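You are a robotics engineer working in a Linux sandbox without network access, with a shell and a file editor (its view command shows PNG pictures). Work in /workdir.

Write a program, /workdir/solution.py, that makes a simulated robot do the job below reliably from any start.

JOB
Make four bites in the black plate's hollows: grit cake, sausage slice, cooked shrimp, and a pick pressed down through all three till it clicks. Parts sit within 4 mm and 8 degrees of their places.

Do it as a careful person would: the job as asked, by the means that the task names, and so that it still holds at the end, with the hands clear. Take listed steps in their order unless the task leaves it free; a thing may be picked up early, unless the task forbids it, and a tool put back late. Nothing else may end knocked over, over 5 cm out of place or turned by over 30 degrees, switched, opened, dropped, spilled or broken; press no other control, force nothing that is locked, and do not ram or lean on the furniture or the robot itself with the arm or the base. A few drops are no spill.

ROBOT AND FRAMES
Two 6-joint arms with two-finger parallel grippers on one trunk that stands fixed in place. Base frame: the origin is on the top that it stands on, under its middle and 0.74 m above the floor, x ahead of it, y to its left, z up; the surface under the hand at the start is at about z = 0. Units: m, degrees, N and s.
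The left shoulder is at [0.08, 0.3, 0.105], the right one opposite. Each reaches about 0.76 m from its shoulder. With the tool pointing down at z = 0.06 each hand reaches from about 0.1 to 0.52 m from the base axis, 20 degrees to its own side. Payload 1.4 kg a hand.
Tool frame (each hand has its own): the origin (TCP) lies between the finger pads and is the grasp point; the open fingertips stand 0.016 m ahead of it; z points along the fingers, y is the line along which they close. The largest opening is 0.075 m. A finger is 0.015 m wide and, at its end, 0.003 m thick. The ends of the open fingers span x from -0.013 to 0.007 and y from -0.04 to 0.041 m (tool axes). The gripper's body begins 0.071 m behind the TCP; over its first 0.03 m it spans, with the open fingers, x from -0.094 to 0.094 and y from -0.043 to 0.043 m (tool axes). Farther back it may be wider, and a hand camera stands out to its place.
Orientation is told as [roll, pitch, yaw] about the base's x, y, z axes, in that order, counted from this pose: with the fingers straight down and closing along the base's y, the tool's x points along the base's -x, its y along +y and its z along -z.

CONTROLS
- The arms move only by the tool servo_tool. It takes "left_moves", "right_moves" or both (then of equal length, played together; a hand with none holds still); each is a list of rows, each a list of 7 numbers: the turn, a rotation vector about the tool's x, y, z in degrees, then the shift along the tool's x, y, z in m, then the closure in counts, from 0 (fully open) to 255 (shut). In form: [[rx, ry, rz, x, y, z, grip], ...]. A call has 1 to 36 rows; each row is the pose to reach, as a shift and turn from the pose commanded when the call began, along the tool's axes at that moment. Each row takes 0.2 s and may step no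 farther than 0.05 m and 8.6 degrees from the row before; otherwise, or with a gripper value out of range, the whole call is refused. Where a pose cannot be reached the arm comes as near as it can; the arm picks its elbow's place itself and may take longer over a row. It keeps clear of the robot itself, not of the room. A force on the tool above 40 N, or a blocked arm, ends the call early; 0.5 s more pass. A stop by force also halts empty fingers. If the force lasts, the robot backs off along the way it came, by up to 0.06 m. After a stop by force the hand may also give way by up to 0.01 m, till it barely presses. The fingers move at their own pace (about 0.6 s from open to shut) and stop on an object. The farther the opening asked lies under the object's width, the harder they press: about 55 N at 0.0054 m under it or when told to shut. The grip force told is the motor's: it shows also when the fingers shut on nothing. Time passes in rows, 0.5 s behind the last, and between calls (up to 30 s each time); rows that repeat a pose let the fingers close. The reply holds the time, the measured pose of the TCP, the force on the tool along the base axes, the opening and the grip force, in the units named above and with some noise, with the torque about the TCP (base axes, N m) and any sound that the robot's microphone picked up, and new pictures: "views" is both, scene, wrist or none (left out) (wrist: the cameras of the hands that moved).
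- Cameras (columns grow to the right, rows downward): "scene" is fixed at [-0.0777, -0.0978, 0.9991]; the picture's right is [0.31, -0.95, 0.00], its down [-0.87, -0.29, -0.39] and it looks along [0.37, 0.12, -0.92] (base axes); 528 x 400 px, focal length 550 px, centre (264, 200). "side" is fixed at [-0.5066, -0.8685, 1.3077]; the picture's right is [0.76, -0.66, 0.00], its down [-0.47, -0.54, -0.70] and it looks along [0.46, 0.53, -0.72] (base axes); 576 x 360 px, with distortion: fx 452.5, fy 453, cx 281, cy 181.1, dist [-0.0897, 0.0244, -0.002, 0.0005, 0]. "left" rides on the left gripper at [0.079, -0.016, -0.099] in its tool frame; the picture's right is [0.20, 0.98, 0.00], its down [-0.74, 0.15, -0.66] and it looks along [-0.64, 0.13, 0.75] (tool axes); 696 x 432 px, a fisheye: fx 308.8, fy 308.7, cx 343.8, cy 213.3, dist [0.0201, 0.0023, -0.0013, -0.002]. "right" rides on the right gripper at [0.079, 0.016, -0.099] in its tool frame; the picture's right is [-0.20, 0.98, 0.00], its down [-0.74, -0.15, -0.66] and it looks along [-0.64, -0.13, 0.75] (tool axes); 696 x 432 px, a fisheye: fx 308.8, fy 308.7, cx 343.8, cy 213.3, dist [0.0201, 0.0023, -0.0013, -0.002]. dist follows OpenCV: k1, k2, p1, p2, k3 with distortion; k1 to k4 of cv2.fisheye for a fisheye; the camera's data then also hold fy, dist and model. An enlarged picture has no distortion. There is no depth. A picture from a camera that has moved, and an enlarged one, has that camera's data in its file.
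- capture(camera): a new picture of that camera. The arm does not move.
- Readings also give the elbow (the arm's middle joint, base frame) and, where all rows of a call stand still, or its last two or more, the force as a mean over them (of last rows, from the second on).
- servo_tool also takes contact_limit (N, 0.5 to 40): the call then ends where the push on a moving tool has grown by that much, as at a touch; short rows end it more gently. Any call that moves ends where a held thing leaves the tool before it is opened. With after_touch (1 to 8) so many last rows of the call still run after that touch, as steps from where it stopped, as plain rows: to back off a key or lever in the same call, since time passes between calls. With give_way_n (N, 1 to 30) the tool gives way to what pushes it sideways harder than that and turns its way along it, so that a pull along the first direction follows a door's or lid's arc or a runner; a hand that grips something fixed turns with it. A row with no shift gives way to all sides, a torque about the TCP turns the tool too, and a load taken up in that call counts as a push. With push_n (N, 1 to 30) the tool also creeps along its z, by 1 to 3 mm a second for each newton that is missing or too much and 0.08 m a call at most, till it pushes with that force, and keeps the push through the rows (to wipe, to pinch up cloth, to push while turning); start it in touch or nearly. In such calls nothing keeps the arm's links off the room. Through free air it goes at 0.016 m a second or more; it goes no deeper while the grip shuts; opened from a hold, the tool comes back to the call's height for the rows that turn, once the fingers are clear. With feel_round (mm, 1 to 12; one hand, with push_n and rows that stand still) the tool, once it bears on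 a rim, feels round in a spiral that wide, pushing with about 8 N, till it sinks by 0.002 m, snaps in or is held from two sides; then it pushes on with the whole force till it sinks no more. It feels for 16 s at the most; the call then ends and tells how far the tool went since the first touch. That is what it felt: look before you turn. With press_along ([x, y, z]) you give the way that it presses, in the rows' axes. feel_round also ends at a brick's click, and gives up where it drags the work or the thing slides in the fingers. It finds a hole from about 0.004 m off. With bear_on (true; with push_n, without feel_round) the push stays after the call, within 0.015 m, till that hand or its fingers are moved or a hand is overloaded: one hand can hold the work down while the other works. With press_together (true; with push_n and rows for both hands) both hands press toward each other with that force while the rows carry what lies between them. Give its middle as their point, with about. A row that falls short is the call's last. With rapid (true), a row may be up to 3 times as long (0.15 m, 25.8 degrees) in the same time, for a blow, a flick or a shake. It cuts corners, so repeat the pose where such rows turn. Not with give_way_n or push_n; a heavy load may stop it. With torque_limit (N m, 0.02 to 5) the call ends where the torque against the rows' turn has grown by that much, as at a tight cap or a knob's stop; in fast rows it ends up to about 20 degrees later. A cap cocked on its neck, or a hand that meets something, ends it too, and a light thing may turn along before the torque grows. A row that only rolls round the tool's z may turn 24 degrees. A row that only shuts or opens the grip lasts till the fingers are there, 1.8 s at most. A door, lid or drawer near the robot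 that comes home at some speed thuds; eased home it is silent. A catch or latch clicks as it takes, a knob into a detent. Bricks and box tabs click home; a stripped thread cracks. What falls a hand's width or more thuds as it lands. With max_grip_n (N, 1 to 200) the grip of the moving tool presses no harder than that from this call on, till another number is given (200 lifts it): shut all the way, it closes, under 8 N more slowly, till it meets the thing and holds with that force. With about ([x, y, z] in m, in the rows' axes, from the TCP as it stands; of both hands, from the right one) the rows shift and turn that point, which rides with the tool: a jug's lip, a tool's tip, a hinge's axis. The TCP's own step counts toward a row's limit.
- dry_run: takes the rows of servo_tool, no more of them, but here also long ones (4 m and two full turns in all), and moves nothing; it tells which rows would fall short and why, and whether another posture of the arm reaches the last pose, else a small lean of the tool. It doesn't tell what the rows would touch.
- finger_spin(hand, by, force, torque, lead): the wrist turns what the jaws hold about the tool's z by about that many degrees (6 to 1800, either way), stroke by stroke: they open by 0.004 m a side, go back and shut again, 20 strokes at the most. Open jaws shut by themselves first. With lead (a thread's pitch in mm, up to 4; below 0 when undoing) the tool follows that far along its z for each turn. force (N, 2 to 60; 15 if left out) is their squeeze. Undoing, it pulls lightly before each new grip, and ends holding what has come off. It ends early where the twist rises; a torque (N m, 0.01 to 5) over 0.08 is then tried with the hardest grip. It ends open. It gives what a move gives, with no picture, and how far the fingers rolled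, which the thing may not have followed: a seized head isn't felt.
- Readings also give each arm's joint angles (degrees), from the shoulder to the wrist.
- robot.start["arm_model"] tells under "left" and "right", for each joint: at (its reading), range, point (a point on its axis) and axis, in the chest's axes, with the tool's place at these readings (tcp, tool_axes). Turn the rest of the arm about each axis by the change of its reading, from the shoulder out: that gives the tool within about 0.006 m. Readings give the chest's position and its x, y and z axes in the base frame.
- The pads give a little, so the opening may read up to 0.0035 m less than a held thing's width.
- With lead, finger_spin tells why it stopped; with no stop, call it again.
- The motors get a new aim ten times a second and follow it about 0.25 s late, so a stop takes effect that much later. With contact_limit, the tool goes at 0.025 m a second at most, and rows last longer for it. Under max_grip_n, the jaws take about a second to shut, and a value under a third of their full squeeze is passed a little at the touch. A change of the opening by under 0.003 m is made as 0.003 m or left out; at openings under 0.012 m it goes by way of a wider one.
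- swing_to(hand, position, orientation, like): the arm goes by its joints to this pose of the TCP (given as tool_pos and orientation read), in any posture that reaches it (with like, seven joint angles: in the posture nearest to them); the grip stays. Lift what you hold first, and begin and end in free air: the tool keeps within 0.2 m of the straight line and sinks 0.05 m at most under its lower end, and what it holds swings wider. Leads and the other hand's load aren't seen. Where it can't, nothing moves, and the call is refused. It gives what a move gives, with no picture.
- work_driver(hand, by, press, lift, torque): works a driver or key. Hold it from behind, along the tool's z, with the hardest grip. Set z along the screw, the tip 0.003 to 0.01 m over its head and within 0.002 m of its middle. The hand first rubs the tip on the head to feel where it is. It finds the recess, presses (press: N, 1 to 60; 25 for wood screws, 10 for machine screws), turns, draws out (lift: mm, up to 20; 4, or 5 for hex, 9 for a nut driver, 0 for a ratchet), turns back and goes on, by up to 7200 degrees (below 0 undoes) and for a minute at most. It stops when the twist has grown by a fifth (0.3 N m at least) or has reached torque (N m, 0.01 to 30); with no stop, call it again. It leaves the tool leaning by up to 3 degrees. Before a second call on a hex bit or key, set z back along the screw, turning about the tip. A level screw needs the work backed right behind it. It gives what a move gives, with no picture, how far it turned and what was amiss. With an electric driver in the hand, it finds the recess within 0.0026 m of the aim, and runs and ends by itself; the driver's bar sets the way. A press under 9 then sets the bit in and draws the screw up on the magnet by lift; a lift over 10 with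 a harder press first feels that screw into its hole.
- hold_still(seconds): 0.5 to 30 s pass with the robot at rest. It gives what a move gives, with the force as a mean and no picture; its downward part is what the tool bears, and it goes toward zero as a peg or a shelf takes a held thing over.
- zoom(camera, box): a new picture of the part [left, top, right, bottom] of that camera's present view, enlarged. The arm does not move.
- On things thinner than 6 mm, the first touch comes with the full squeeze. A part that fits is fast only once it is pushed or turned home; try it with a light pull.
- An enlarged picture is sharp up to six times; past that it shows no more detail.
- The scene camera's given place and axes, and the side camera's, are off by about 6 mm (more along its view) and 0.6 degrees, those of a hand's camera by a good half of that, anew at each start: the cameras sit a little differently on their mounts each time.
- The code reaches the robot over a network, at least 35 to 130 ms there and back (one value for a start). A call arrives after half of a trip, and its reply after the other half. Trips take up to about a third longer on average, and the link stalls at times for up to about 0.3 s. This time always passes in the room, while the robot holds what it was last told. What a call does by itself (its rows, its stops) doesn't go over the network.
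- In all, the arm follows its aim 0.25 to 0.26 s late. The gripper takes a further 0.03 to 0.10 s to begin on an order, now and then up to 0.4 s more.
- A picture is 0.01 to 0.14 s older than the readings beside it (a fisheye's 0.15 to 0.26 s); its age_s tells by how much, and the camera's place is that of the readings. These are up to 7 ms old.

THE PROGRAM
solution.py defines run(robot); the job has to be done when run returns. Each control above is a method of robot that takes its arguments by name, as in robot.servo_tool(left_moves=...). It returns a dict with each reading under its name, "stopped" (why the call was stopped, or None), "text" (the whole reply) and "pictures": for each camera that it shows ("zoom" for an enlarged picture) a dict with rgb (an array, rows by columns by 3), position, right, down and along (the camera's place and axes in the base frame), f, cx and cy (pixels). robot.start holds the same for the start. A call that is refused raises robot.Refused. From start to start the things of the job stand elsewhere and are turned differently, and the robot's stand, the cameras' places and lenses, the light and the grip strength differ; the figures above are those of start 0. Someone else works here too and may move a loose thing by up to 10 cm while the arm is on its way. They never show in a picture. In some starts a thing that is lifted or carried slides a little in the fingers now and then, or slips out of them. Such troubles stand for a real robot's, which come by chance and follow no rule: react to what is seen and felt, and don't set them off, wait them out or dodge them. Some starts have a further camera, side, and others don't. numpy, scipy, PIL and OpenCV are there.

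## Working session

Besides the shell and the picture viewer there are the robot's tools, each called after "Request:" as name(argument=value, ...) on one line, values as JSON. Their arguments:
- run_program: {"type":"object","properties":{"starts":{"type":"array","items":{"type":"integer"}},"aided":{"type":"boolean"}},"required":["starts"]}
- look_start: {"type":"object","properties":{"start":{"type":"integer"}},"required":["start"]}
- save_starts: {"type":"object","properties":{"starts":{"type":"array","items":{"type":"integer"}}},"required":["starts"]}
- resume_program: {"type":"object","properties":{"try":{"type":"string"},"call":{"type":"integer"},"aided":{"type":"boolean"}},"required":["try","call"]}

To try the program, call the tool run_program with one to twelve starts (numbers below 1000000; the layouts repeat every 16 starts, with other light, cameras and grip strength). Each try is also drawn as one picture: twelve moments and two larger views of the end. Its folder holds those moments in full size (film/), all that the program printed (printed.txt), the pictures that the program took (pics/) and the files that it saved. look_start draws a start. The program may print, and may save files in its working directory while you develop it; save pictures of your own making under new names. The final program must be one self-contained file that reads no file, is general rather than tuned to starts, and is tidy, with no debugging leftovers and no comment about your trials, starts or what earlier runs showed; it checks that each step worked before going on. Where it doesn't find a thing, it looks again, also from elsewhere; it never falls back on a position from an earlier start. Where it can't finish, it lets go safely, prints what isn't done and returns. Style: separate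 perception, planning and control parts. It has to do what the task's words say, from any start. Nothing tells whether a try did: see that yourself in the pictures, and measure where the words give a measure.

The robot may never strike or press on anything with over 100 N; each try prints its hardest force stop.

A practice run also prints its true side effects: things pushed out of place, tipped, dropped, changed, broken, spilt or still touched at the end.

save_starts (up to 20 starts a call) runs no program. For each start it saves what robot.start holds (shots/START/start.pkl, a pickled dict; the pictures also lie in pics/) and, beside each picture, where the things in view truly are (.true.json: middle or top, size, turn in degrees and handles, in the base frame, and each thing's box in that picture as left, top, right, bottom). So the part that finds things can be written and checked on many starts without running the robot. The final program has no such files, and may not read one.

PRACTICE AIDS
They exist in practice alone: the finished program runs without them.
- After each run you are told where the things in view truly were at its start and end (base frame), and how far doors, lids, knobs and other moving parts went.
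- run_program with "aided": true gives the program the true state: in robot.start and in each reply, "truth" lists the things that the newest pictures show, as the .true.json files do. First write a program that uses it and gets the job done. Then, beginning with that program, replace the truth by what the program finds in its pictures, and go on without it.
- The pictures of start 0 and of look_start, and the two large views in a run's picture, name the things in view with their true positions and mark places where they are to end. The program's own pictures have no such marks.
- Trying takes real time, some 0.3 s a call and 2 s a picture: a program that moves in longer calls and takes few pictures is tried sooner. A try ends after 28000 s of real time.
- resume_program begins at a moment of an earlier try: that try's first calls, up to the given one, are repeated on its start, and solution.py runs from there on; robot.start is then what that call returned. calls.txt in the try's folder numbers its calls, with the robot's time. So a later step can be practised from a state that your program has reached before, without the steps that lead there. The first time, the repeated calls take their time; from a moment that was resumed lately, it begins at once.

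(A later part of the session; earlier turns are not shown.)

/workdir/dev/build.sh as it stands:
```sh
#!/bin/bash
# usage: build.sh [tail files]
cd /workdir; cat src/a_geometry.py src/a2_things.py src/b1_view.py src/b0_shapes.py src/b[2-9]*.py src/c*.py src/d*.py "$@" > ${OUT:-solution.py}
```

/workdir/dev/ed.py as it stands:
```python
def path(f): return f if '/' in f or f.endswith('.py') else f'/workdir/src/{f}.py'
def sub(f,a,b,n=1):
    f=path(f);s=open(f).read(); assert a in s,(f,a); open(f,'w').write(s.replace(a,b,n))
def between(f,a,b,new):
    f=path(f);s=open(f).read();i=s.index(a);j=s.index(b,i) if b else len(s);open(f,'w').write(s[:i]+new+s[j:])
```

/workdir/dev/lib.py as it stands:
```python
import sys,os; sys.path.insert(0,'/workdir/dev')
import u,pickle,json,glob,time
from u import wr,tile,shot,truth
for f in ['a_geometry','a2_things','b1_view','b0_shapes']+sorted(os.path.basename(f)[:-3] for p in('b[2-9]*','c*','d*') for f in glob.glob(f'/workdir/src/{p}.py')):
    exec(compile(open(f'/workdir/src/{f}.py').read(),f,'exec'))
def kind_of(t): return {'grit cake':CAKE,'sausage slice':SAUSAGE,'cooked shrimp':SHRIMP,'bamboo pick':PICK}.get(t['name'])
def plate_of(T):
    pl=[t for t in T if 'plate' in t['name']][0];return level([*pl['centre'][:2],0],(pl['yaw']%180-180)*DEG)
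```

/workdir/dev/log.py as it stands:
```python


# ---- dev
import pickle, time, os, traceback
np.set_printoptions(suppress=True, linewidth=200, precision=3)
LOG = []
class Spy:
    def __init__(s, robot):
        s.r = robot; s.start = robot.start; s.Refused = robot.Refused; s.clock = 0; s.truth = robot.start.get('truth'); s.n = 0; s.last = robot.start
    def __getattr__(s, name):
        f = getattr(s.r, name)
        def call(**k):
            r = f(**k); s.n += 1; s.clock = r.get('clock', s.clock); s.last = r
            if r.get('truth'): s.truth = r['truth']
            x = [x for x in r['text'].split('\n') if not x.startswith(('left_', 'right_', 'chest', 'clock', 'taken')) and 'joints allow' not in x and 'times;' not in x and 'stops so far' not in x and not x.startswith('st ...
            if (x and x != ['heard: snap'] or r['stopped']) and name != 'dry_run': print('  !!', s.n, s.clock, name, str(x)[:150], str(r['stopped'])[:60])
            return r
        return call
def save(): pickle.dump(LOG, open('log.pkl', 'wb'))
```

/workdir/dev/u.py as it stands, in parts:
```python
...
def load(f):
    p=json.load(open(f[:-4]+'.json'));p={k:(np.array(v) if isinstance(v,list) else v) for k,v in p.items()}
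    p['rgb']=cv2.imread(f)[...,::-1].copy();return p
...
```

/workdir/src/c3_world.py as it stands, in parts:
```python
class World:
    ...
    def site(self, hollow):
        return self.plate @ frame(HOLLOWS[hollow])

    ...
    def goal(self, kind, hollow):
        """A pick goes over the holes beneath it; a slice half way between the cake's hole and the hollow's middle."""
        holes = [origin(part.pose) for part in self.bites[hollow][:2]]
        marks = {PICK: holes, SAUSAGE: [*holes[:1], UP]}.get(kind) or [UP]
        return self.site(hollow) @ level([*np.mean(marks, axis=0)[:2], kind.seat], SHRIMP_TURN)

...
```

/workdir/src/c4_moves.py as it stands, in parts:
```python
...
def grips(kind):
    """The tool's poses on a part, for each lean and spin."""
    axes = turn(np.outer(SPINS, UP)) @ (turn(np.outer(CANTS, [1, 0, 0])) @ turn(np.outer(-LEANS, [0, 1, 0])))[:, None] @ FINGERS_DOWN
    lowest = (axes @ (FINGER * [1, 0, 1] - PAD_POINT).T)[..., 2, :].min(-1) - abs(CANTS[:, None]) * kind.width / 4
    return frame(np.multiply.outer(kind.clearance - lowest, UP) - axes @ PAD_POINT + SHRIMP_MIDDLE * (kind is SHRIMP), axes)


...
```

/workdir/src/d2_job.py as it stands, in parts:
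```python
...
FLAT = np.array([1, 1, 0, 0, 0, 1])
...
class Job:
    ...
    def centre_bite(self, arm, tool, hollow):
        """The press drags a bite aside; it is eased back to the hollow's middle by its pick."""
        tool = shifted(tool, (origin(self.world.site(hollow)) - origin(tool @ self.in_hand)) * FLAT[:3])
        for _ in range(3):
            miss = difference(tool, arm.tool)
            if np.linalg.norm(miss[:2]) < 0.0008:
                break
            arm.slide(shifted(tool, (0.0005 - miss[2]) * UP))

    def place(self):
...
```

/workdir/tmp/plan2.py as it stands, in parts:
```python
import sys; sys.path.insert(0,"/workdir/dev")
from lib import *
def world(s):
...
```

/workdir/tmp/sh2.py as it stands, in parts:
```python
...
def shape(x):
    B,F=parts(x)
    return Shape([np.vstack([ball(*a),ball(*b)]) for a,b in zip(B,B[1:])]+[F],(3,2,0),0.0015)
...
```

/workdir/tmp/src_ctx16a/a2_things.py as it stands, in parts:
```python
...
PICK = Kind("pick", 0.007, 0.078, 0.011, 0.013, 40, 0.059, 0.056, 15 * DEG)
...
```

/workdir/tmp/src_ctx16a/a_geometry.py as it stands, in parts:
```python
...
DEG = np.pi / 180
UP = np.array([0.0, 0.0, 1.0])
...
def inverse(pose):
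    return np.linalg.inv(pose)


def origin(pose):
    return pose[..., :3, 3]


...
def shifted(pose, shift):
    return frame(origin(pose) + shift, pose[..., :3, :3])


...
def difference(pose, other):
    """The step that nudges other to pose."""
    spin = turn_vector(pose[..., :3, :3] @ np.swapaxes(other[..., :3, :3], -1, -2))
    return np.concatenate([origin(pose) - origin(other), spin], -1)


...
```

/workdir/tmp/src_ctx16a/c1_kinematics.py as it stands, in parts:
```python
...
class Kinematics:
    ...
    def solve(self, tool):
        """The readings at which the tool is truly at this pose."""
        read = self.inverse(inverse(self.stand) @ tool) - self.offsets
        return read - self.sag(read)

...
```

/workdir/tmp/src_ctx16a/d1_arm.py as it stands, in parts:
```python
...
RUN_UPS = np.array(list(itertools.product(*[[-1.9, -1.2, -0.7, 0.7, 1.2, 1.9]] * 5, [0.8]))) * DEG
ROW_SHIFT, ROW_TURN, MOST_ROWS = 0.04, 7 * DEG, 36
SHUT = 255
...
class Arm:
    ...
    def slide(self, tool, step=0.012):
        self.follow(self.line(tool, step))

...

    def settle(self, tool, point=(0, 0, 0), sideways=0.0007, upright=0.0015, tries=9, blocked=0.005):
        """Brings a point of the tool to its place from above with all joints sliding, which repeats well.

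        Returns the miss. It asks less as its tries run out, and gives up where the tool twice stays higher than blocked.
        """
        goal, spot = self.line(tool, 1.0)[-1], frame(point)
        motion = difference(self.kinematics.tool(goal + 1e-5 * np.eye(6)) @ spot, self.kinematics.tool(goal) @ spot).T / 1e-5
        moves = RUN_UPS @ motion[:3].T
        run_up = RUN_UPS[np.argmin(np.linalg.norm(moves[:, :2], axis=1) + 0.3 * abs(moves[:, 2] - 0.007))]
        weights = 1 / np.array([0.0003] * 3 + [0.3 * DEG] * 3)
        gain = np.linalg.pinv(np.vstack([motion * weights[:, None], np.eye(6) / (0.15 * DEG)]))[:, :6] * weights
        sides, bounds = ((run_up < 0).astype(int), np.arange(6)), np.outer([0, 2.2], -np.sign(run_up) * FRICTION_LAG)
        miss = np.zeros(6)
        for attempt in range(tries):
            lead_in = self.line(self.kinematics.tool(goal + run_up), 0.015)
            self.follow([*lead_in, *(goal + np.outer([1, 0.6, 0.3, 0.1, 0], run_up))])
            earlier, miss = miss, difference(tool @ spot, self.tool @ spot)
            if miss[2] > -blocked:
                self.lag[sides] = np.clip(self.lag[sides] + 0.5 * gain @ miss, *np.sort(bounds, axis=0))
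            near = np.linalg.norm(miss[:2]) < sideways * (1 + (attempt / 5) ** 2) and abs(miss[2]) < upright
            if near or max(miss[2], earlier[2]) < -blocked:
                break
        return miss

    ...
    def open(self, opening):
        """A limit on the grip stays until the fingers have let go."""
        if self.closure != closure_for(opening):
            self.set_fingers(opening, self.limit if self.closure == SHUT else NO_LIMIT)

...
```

View /workdir/runs/071_start66/pics/000_scene.png

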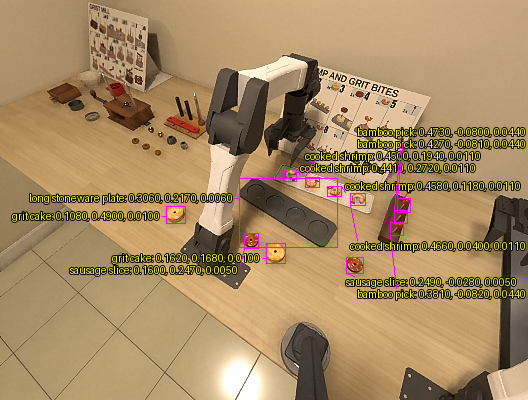

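```bash
cd /workdir && python - <<'E'
import pickle,glob,numpy as np
for s in range(48):
    st=pickle.load(open(f'shots/{s}/start.pkl','rb'));p=st['pictures']['scene']
    print(s,np.round(p['position'],2),round(p['f']),p['rgb'].shape[:2],'HEAD' if 'head pan, tilt' in st else '',p.get('model',''),[k for k in st['pictures'] if k not in('scene','left','right')],round(st['pictures']['left']['f']),st['pictures']['left']['rgb'].shape[:2],st['pictures']['left'].get('model'))
E
```

```text
0 [-0.08 -0.1   1.  ] 550 (400, 528)   ['side'] 309 (432, 696) fisheye
1 [ 0.34 -0.02  1.02] 442 (400, 528)   ['side'] 309 (432, 696) fisheye
2 [-0.15  0.29  1.4 ] 550 (400, 528)   ['side'] 309 (432, 696) fisheye
3 [-0.11  0.44  1.31] 550 (400, 528)   ['side'] 309 (432, 696) fisheye
4 [ 0.1  -0.2   1.09] 537 (400, 528)   ['side'] 309 (432, 696) fisheye
5 [0.04 0.33 1.03] 550 (400, 528)   ['side'] 309 (432, 696) fisheye
6 [-0.11  0.18  1.37] 550 (400, 528)   ['side'] 309 (432, 696) fisheye
7 [ 0.08 -0.08  1.  ] 550 (400, 528)   ['side'] 309 (432, 696) fisheye
8 [0.35 0.01 1.04] 400 (400, 528)   ['side'] 309 (432, 696) fisheye
9 [0.39 0.27 1.43] 550 (400, 528)   ['side'] 309 (432, 696) fisheye
10 [ 0.13 -0.09  1.01] 480 (400, 528)   ['side'] 309 (432, 696) fisheye
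11 [0.03 0.1  1.07] 489 (400, 528)   ['side'] 309 (432, 696) fisheye
12 [ 0.05 -0.1   1.02] 466 (400, 528)   ['side'] 309 (432, 696) fisheye
13 [-0.02 -0.31  1.36] 550 (400, 528)   ['side'] 309 (432, 696) fisheye
14 [-0.03 -0.02  0.98] 506 (400, 528)   ['side'] 309 (432, 696) fisheye
15 [0.41 0.25 1.07] 417 (400, 528)   ['side'] 309 (432, 696) fisheye
16 [-0.15  0.16  1.36] 550 (400, 528)   ['side'] 309 (432, 696) fisheye
17 [-0.02  0.12  0.96] 457 (400, 528)   ['side'] 309 (432, 696) fisheye
18 [-0.1   0.22  1.42] 550 (400, 528)   ['side'] 309 (432, 696) fisheye
19 [0.26 0.01 1.05] 460 (400, 528)   ['side'] 309 (432, 696) fisheye
20 [ 0.04 -0.17  1.07] 524 (400, 528)   ['side'] 309 (432, 696) fisheye
21 [-0.09  0.29  1.38] 550 (400, 528)   ['side'] 309 (432, 696) fisheye
22 [0.33 0.02 1.08] 351 (400, 528)   ['side'] 309 (432, 696) fisheye
23 [ 0.01 -0.05  0.99] 550 (400, 528)   ['side'] 309 (432, 696) fisheye
24 [0.35 0.06 1.04] 400 (400, 528)   ['side'] 309 (432, 696) fisheye
25 [0.49 0.32 1.06] 482 (400, 528)   ['side'] 309 (432, 696) fisheye
26 [ 0.1  -0.09  1.  ] 484 (400, 528)   ['side'] 309 (432, 696) fisheye
27 [ 0.37 -0.03  1.12] 446 (400, 528)   ['side'] 309 (432, 696) fisheye
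28 [0.09 0.2  1.05] 461 (400, 528)   ['side'] 309 (432, 696) fisheye
29 [ 0.52 -0.31  1.38] 550 (400, 528)   ['side'] 309 (432, 696) fisheye
30 [0.07 0.08 1.01] 492 (400, 528)   ['side'] 309 (432, 696) fisheye
31 [0.29 0.28 1.43] 550 (400, 528)   ['side'] 309 (432, 696) fisheye
32 [ 0.04 -0.07  1.04] 550 (400, 528)   ['side'] 309 (432, 696) fisheye
33 [0.29 0.07 1.02] 408 (400, 528)   ['side'] 309 (432, 696) fisheye
34 [-0.06  0.27  1.43] 550 (400, 528)   ['side'] 309 (432, 696) fisheye
35 [ 0.01 -0.02  1.02] 483 (400, 528)   ['side'] 309 (432, 696) fisheye
36 [0.07 0.09 1.04] 473 (400, 528)   ['side'] 309 (432, 696) fisheye
37 [0.54 0.3  1.42] 550 (400, 528)   ['side'] 309 (432, 696) fisheye
38 [-0.07  0.37  1.36] 550 (400, 528)   ['side'] 309 (432, 696) fisheye
39 [ 0.09 -0.09  1.  ] 549 (400, 528)   ['side'] 309 (432, 696) fisheye
40 [ 0.29 -0.04  1.04] 428 (400, 528)   ['side'] 309 (432, 696) fisheye
41 [0.59 0.32 1.03] 448 (400, 528)   ['side'] 309 (432, 696) fisheye
42 [ 0.38 -0.09  1.04] 490 (400, 528)   ['side'] 309 (432, 696) fisheye
43 [0.04 0.2  1.04] 480 (400, 528)   ['side'] 309 (432, 696) fisheye
44 [0.09 0.3  1.03] 514 (400, 528)   ['side'] 309 (432, 696) fisheye
45 [ 0.16 -0.26  1.41] 550 (400, 528)   ['side'] 309 (432, 696) fisheye
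46 [0.06 0.06 1.01] 497 (400, 528)   ['side'] 309 (432, 696) fisheye
47 [-0.11  0.06  1.38] 550 (400, 528)   ['side'] 309 (432, 696) fisheye
```

```bash
cd /workdir && grep -h -B6 "centred" runs/070_start5[5-8]/trace.txt | grep -E "press|slide|centred" | cut -c1-100 | head -70
```

```text
317 445   slide [-1.0 0.8 1.8 -0.0 0.1 0.1]
317 445   before press [-1.0 0.8 6.8 -0.0 0.1 0.1]
320 450   press True [-4.5 -0.3 -0.1 -0.8 0.4 0.4] calls 3
321 451   slide [-0.7 0.8 -0.0 -0.0 0.1 0.2]
322 452   slide [0.1 0.1 -0.2 -0.1 -0.0 -0.2]
322 452   centred 0 [0.0 0.2 11.7] calls 2
523 724   before press [0.2 0.1 4.8 0.1 0.0 0.1]
526 729   press True [-0.5 -0.8 -0.0 -0.3 0.3 0.1] calls 3
527 730   slide [-0.8 -0.4 -1.1 -0.3 0.3 0.1]
528 731   slide [0.0 -1.2 -0.4 -0.2 0.3 -0.2]
529 732   slide [-0.0 -1.3 -0.6 -0.2 0.2 -0.2]
529 732   centred 2 [1.6 -0.3 10.4] calls 3
553 763   slide [-0.9 0.3 -0.7 -0.3 0.1 -0.1]
554 764   slide [0.2 0.7 -1.7 -0.1 0.3 0.4]
554 764   before press [0.2 0.7 3.3 -0.1 0.3 0.4]
556 767   press True [-1.2 1.2 1.2 -0.2 0.5 0.4] calls 2
557 768   slide [0.4 -0.5 -0.7 -0.0 -0.1 -0.2]
557 768   centred 3 [0.6 0.6 12.1] calls 1
586 810   before press [0.9 0.2 6.3 0.1 -0.2 -0.1]
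589 814   press True [0.7 -2.0 1.2 -0.3 0.3 -0.2] calls 3
590 815   slide [-2.0 -1.4 -0.6 -0.3 0.1 0.0]
591 816   slide [-2.2 -0.4 -0.3 -0.0 0.2 0.1]
592 817   slide [-2.0 -0.4 -0.8 -0.1 0.2 0.1]
592 817   centred 1 [0.5 -2.2 12.0] calls 3
273 397   slide [0.6 -0.6 1.0 -0.3 -0.2 -0.1]
274 398   slide [1.3 0.0 -0.2 0.2 0.2 0.0]
274 398   before press [1.3 0.0 4.8 0.2 0.2 0.0]
278 405   press True [-1.0 0.7 1.1 0.2 0.4 -0.0] calls 4
278 405   centred 0 [-0.6 -0.5 12.0] calls 0
532 788   before press [-0.7 -0.1 5.3 -0.0 0.3 0.3]
535 792   press True [0.2 -2.4 0.5 -0.3 0.6 -0.2] calls 3
536 793   slide [-1.4 -1.8 -0.6 -0.3 0.5 -0.2]
537 794   slide [-1.3 -1.9 -0.5 -0.4 0.4 -0.2]
538 795   slide [-1.3 -1.9 -0.5 -0.4 0.4 -0.2]
538 795   centred 2 [2.4 -1.9 11.4] calls 3
565 833   before press [-0.4 -0.0 6.6 -0.0 -0.1 -0.4]
568 838   press True [-2.0 -1.0 -0.3 -0.7 0.5 -0.1] calls 3
569 839   slide [-2.0 -2.5 -0.2 -0.0 0.2 -0.1]
570 840   slide [-2.1 -2.3 -0.3 -0.0 0.1 0.0]
571 841   slide [-1.3 -1.4 -0.4 -0.0 0.1 -0.1]
571 841   centred 3 [1.4 -1.5 11.2] calls 3
603 890   slide [-0.4 -0.6 -0.8 0.1 -0.1 -0.0]
603 890   before press [-0.4 -0.6 4.2 0.1 -0.1 -0.0]
607 896   press True [-1.9 0.1 1.2 -0.4 0.0 0.1] calls 4
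608 897   slide [-0.9 -0.4 -1.0 -0.3 0.3 0.2]
609 898   slide [0.2 -0.5 -0.4 -0.4 -0.1 -0.0]
609 898   centred 1 [1.0 0.4 11.7] calls 2
382 544   before press [0.1 0.3 5.9 0.3 0.3 -0.0]
385 548   press True [-0.5 -1.7 0.8 -0.0 0.5 -0.0] calls 3
386 549   slide [-1.7 -0.3 -0.6 0.1 0.4 0.1]
387 550   slide [-1.7 -0.3 -0.5 0.1 0.4 0.1]
388 551   slide [-1.6 -0.3 -0.5 0.1 0.4 0.1]
388 551   centred 0 [0.3 -2.0 11.7] calls 3
633 892   slide [0.3 -1.0 -0.9 0.2 -0.1 -0.1]
634 893   slide [0.8 -0.6 1.8 -0.2 -0.0 0.3]
634 893   before press [0.8 -0.6 6.8 -0.2 -0.0 0.3]
637 898   press True [-1.0 -0.2 -0.1 0.4 0.8 -0.2] calls 3
638 898   slide [0.0 0.3 0.0 -0.1 0.1 0.1]
638 898   centred 1 [-0.2 -0.2 11.4] calls 1
671 950   before press [-0.3 -0.8 3.7 0.1 0.4 -0.2]
675 955   press True [0.8 -1.5 0.1 -0.1 0.3 -0.3] calls 4
676 956   slide [0.0 -0.8 -1.0 -0.2 0.2 -0.0]
677 957   slide [-0.1 -0.8 -0.5 -0.2 0.2 -0.0]
678 958   slide [-0.1 -0.8 -0.4 -0.2 0.2 -0.0]
678 958   centred 3 [1.1 -0.3 10.7] calls 3
719 1017   slide [0.2 -0.2 -0.8 -0.2 0.5 -0.2]
720 1018   slide [1.4 -0.8 -2.5 -0.1 0.1 -0.3]
720 1018   before press [1.4 -0.8 2.5 -0.1 0.1 -0.3]
724 1024   press True [1.9 -1.7 1.4 -0.6 -0.0 -0.4] calls 4
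725 1025   slide [-0.3 -0.1 -0.3 -0.4 0.1 0.0]
```

Request:
save_starts(starts=[66,82,98,114,130,146,162,178,194,210,100,101,102,103,104,105,106,107,108,109])

```text
shots/66: start.pkl, pics/000_scene.true.json, pics/000_right.true.json, pics/000_left.true.json, pics/000_side.true.json
shots/82: start.pkl, pics/000_scene.true.json, pics/000_right.true.json, pics/000_left.true.json, pics/000_side.true.json
shots/98: start.pkl, pics/000_scene.true.json, pics/000_right.true.json, pics/000_left.true.json, pics/000_side.true.json
shots/114: start.pkl, pics/000_scene.true.json, pics/000_right.true.json, pics/000_left.true.json, pics/000_side.true.json
shots/130: start.pkl, pics/000_scene.true.json, pics/000_right.true.json, pics/000_left.true.json, pics/000_side.true.json
shots/146: start.pkl, pics/000_scene.true.json, pics/000_right.true.json, pics/000_left.true.json, pics/000_side.true.json
shots/162: start.pkl, pics/000_scene.true.json, pics/000_right.true.json, pics/000_left.true.json, pics/000_side.true.json
shots/178: start.pkl, pics/000_scene.true.json, pics/000_right.true.json, pics/000_left.true.json, pics/000_side.true.json
shots/194: start.pkl, pics/000_scene.true.json, pics/000_right.true.json, pics/000_left.true.json, pics/000_side.true.json
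shots/210: start.pkl, pics/000_scene.true.json, pics/000_right.true.json, pics/000_left.true.json, pics/000_side.true.json
shots/100: start.pkl, pics/000_scene.true.json, pics/000_right.true.json, pics/000_left.true.json, pics/000_side.true.json
shots/101: start.pkl, pics/000_scene.true.json, pics/000_right.true.json, pics/000_left.true.json, pics/000_side.true.json
shots/102: start.pkl, pics/000_scene.true.json, pics/000_right.true.json, pics/000_left.true.json, pics/000_side.true.json
shots/103: start.pkl, pics/000_scene.true.json, pics/000_right.true.json, pics/000_left.true.json, pics/000_side.true.json
shots/104: start.pkl, pics/000_scene.true.json, pics/000_right.true.json, pics/000_left.true.json, pics/000_side.true.json
shots/105: start.pkl, pics/000_scene.true.json, pics/000_right.true.json, pics/000_left.true.json, pics/000_side.true.json
shots/106: start.pkl, pics/000_scene.true.json, pics/000_right.true.json, pics/000_left.true.json, pics/000_side.true.json
shots/107: start.pkl, pics/000_scene.true.json, pics/000_right.true.json, pics/000_left.true.json, pics/000_side.true.json
shots/108: start.pkl, pics/000_scene.true.json, pics/000_right.true.json, pics/000_left.true.json, pics/000_side.true.json
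shots/109: start.pkl, pics/000_scene.true.json, pics/000_right.true.json, pics/000_left.true.json, pics/000_side.true.json
```

```bash
cd /workdir && python - <<'E'
import sys; sys.path.insert(0,'/workdir/dev')
from ed import *
sub('d2_job','''        tool = shifted(tool, (origin(self.world.site(hollow)) - origin(tool @ self.in_hand)) * FLAT[:3])
        for _ in range(3):
            miss = difference(tool, arm.tool)
            if np.linalg.norm(miss[:2]) < 0.0008:
                break
            arm.slide(shifted(tool, (0.0005 - miss[2]) * UP))
''','''        middle, tip = origin(self.world.site(hollow)), origin(arm.tool @ self.in_hand)
        if np.linalg.norm((tip - middle)[:2]) > 0.001:
            tool = shifted(tool, np.r_[middle[:2], tip[2] + 0.001] - origin(tool @ self.in_hand))
            arm.settle(tool, origin(self.in_hand), tries=5, rise=0.003)
''')
sub('d1_arm','def settle(self, tool, point=(0, 0, 0), sideways=0.0007, upright=0.0015, tries=9, blocked=0.005):','def settle(self, tool, point, sideways=0.0007, upright=0.0015, tries=9, rise=0.007):')
sub('d1_arm','0.3 * abs(moves[:, 2] - 0.007))]','0.3 * abs(moves[:, 2] - rise))]')
sub('d1_arm','and gives up where the tool twice stays higher than blocked.','and gives up where the tool is twice held up.')
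sub('d1_arm','if miss[2] > -blocked:','if miss[2] > -HELD_UP:')
sub('d1_arm','max(miss[2], earlier[2]) < -blocked:','max(miss[2], earlier[2]) < -HELD_UP:')
sub('d1_arm','''ROW_SHIFT, ROW_TURN''','''HELD_UP = 0.005  # a tool that stays so far over its aim rests on something
ROW_SHIFT, ROW_TURN''')
E
sed -i "s/'clock', 'taken'/'clock', 'head', 'taken'/" dev/log.py; dev/build.sh dev/log.py dev/trace.py; python - <<'E'
import sys; sys.path.insert(0,'/workdir/tmp')
from plan2 import *
arms,W=world(5);K=arms[0].kinematics
for h in range(4):
  for lean in (6,8,9):
    t=W.goal(PICK,h)@grips(PICK)[lean];Q=K.solve(t);j=np.nanargmin(abs(Q[:,4])+abs(Q[:,5]));goal=Q[j];spot=inverse(grips(PICK)[lean,j])
    motion = difference(K.tool(goal + 1e-5 * np.eye(6)) @ spot, K.tool(goal) @ spot).T / 1e-5
    moves = RUN_UPS @ motion[:3].T
    for rise in (0.007,0.003):
        i=np.argmin(np.linalg.norm(moves[:, :2], axis=1) + 0.3 * abs(moves[:, 2] - rise))
        print(h,lean,rise,(RUN_UPS[i]/DEG).round(1),(moves[i]*1e3).round(1),(motion[3:]@RUN_UPS[i]/DEG).round(1))
E
python - <<'E'
import pickle,glob,numpy as np
for s in [66, 82, 98, 114, 130, 146, 162, 178, 194, 210, 100, 101, 102, 103, 104, 105, 106, 107, 108, 109]:
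    st=pickle.load(open(f'/workdir/shots/{s}/start.pkl','rb'));p=st['pictures']['scene']
    print(s,np.round(p['position'],2),round(p['f']),p['rgb'].shape[:2],'HEAD' if 'head pan, tilt' in st else '',p.get('model',''),[k for k in st['pictures'] if k not in('scene','left','right')])
E
```

```text
[([0.509, 0.067], np.float64(0.92))]
66 [-0.09  0.04  0.63] 239 (400, 528) HEAD  ['side']
82 [0.09 0.28 1.1 ] 487 (400, 528)   ['side']
98 [-0.05  0.23  1.44] 550 (400, 528)   ['side']
114 [0.1  0.33 1.1 ] 502 (400, 528)   ['side']
130 [0.1  0.22 1.11] 497 (400, 528)   ['side']
146 [-0.11  0.22  1.42] 550 (400, 528)   ['side']
162 [-0.14  0.22  1.41] 550 (400, 528)   ['side']
178 [-0.09  0.19  1.43] 550 (400, 528)   ['side']
194 [0.08 0.24 1.11] 502 (400, 528)   ['side']
210 [0.14 0.12 1.48] 550 (400, 528)   ['side']
100 [0.05 0.02 1.05] 490 (400, 528)   ['side']
101 [-0.12  0.34  1.35] 550 (400, 528)   ['side']
102 [0.55 0.21 1.42] 550 (400, 528)   ['side']
103 [0.14 0.04 1.03] 548 (400, 528)   ['side']
104 [-0.03 -0.06  0.98] 550 (400, 528)   ['side']
105 [0.27 0.31 1.07] 386 (400, 528)   ['side']
106 [ 0.31 -0.05  1.04] 384 (400, 528)   ['side']
107 [-0.04  0.06  1.05] 512 (400, 528)   ['side']
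108 [0.44 0.22 1.06] 421 (400, 528)   ['side']
109 [ 0.37 -0.12  1.43] 506 (400, 528)   ['side']Traceback (most recent call last):
  File "<stdin>", line 6, in <module>
    raise ValueError("All-NaN slice encountered")
ValueError: All-NaN slice encountered
```

```bash
cd /workdir && python - <<'E'
import sys; sys.path.insert(0,'/workdir/tmp')
from plan2 import *
arms,W=world(5);K=arms[0].kinematics
for h in range(4):
  for lean in (8,10):
    t=W.goal(PICK,h)@grips(PICK)[lean];Q=K.solve(t)
    if np.isnan(Q).any(1).all(): continue
    j=np.nanargmin(abs(Q[:,4])+abs(Q[:,5])+0*Q[:,2]);goal=Q[j];spot=inverse(grips(PICK)[lean,j])
    motion = difference(K.tool(goal + 1e-5 * np.eye(6)) @ spot, K.tool(goal) @ spot).T / 1e-5
    moves = RUN_UPS @ motion[:3].T
    for rise in (0.007,0.003):
        i=np.argmin(np.linalg.norm(moves[:, :2], axis=1) + 0.3 * abs(moves[:, 2] - rise))
        print(h,lean,rise,(RUN_UPS[i]/DEG).round(1),(moves[i]*1e3).round(1),(motion[3:]@RUN_UPS[i]/DEG).round(1))
E
```

```text
[([0.509, 0.067], np.float64(0.92))]
0 10 0.007 [-0.7 -1.9  1.9 -1.2  1.9  0.8] [-0.1 -0.4  8.2] [1.5 0.4 1.1]
0 10 0.003 [-0.7 -1.2  1.2 -0.7  1.9  0.8] [-0.1 -0.6  5.1] [1.1 0.6 1. ]
1 8 0.007 [ 0.7 -1.9  1.9 -1.2 -1.2  0.8] [-0.3 -0.3  6.4] [ 0.3 -1.8  1. ]
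1 8 0.003 [ 0.7 -1.2  1.2 -0.7 -1.2  0.8] [-0.4 -0.4  4. ] [-0.2 -1.6  1. ]
1 10 0.007 [ 0.7 -1.9  1.2 -0.7 -1.2  0.8] [-0.3 -0.2  9.2] [ 0.4 -2.   0.7]
1 10 0.003 [ 0.7  0.7 -1.9  1.9 -1.2  0.8] [0.1 0.1 2.4] [-1.3 -0.9  0.7]
2 8 0.007 [ 1.2 -1.9  1.2 -0.7 -1.9  0.8] [-0.2 -0.2  7.4] [-0.1 -2.5  1.3]
2 8 0.003 [ 1.2  0.7 -1.9  1.9 -1.9  0.8] [-0.2 -0.2  3.3] [-1.8 -1.2  1.2]
2 10 0.007 [ 1.2 -1.9  1.2 -0.7 -1.9  0.8] [-0.5 -0.5  7. ] [-0.1 -2.5  0.8]
2 10 0.003 [ 1.2 -1.2  1.2 -1.2 -1.9  0.8] [0.4 0.6 3. ] [-0.3 -2.3  0.8]
3 8 0.007 [-0.7 -1.9  1.2 -0.7  1.2  0.8] [-0.2 -0.6  5.5] [ 1.6 -0.4  0.5]
3 8 0.003 [-0.7  0.7 -1.9  1.9  1.2  0.8] [ 0.3 -0.   4.2] [0.1 1.1 0.5]
3 10 0.007 [ 0.7 -1.2 -0.7  1.2 -0.7  0.8] [-0.4  0.4  9.1] [-0.2 -1.2  1. ]
3 10 0.003 [ 0.7  1.2 -1.9  1.9 -0.7  0.8] [-0.3  0.3  1. ] [-1.6  0.1  0.9]
```

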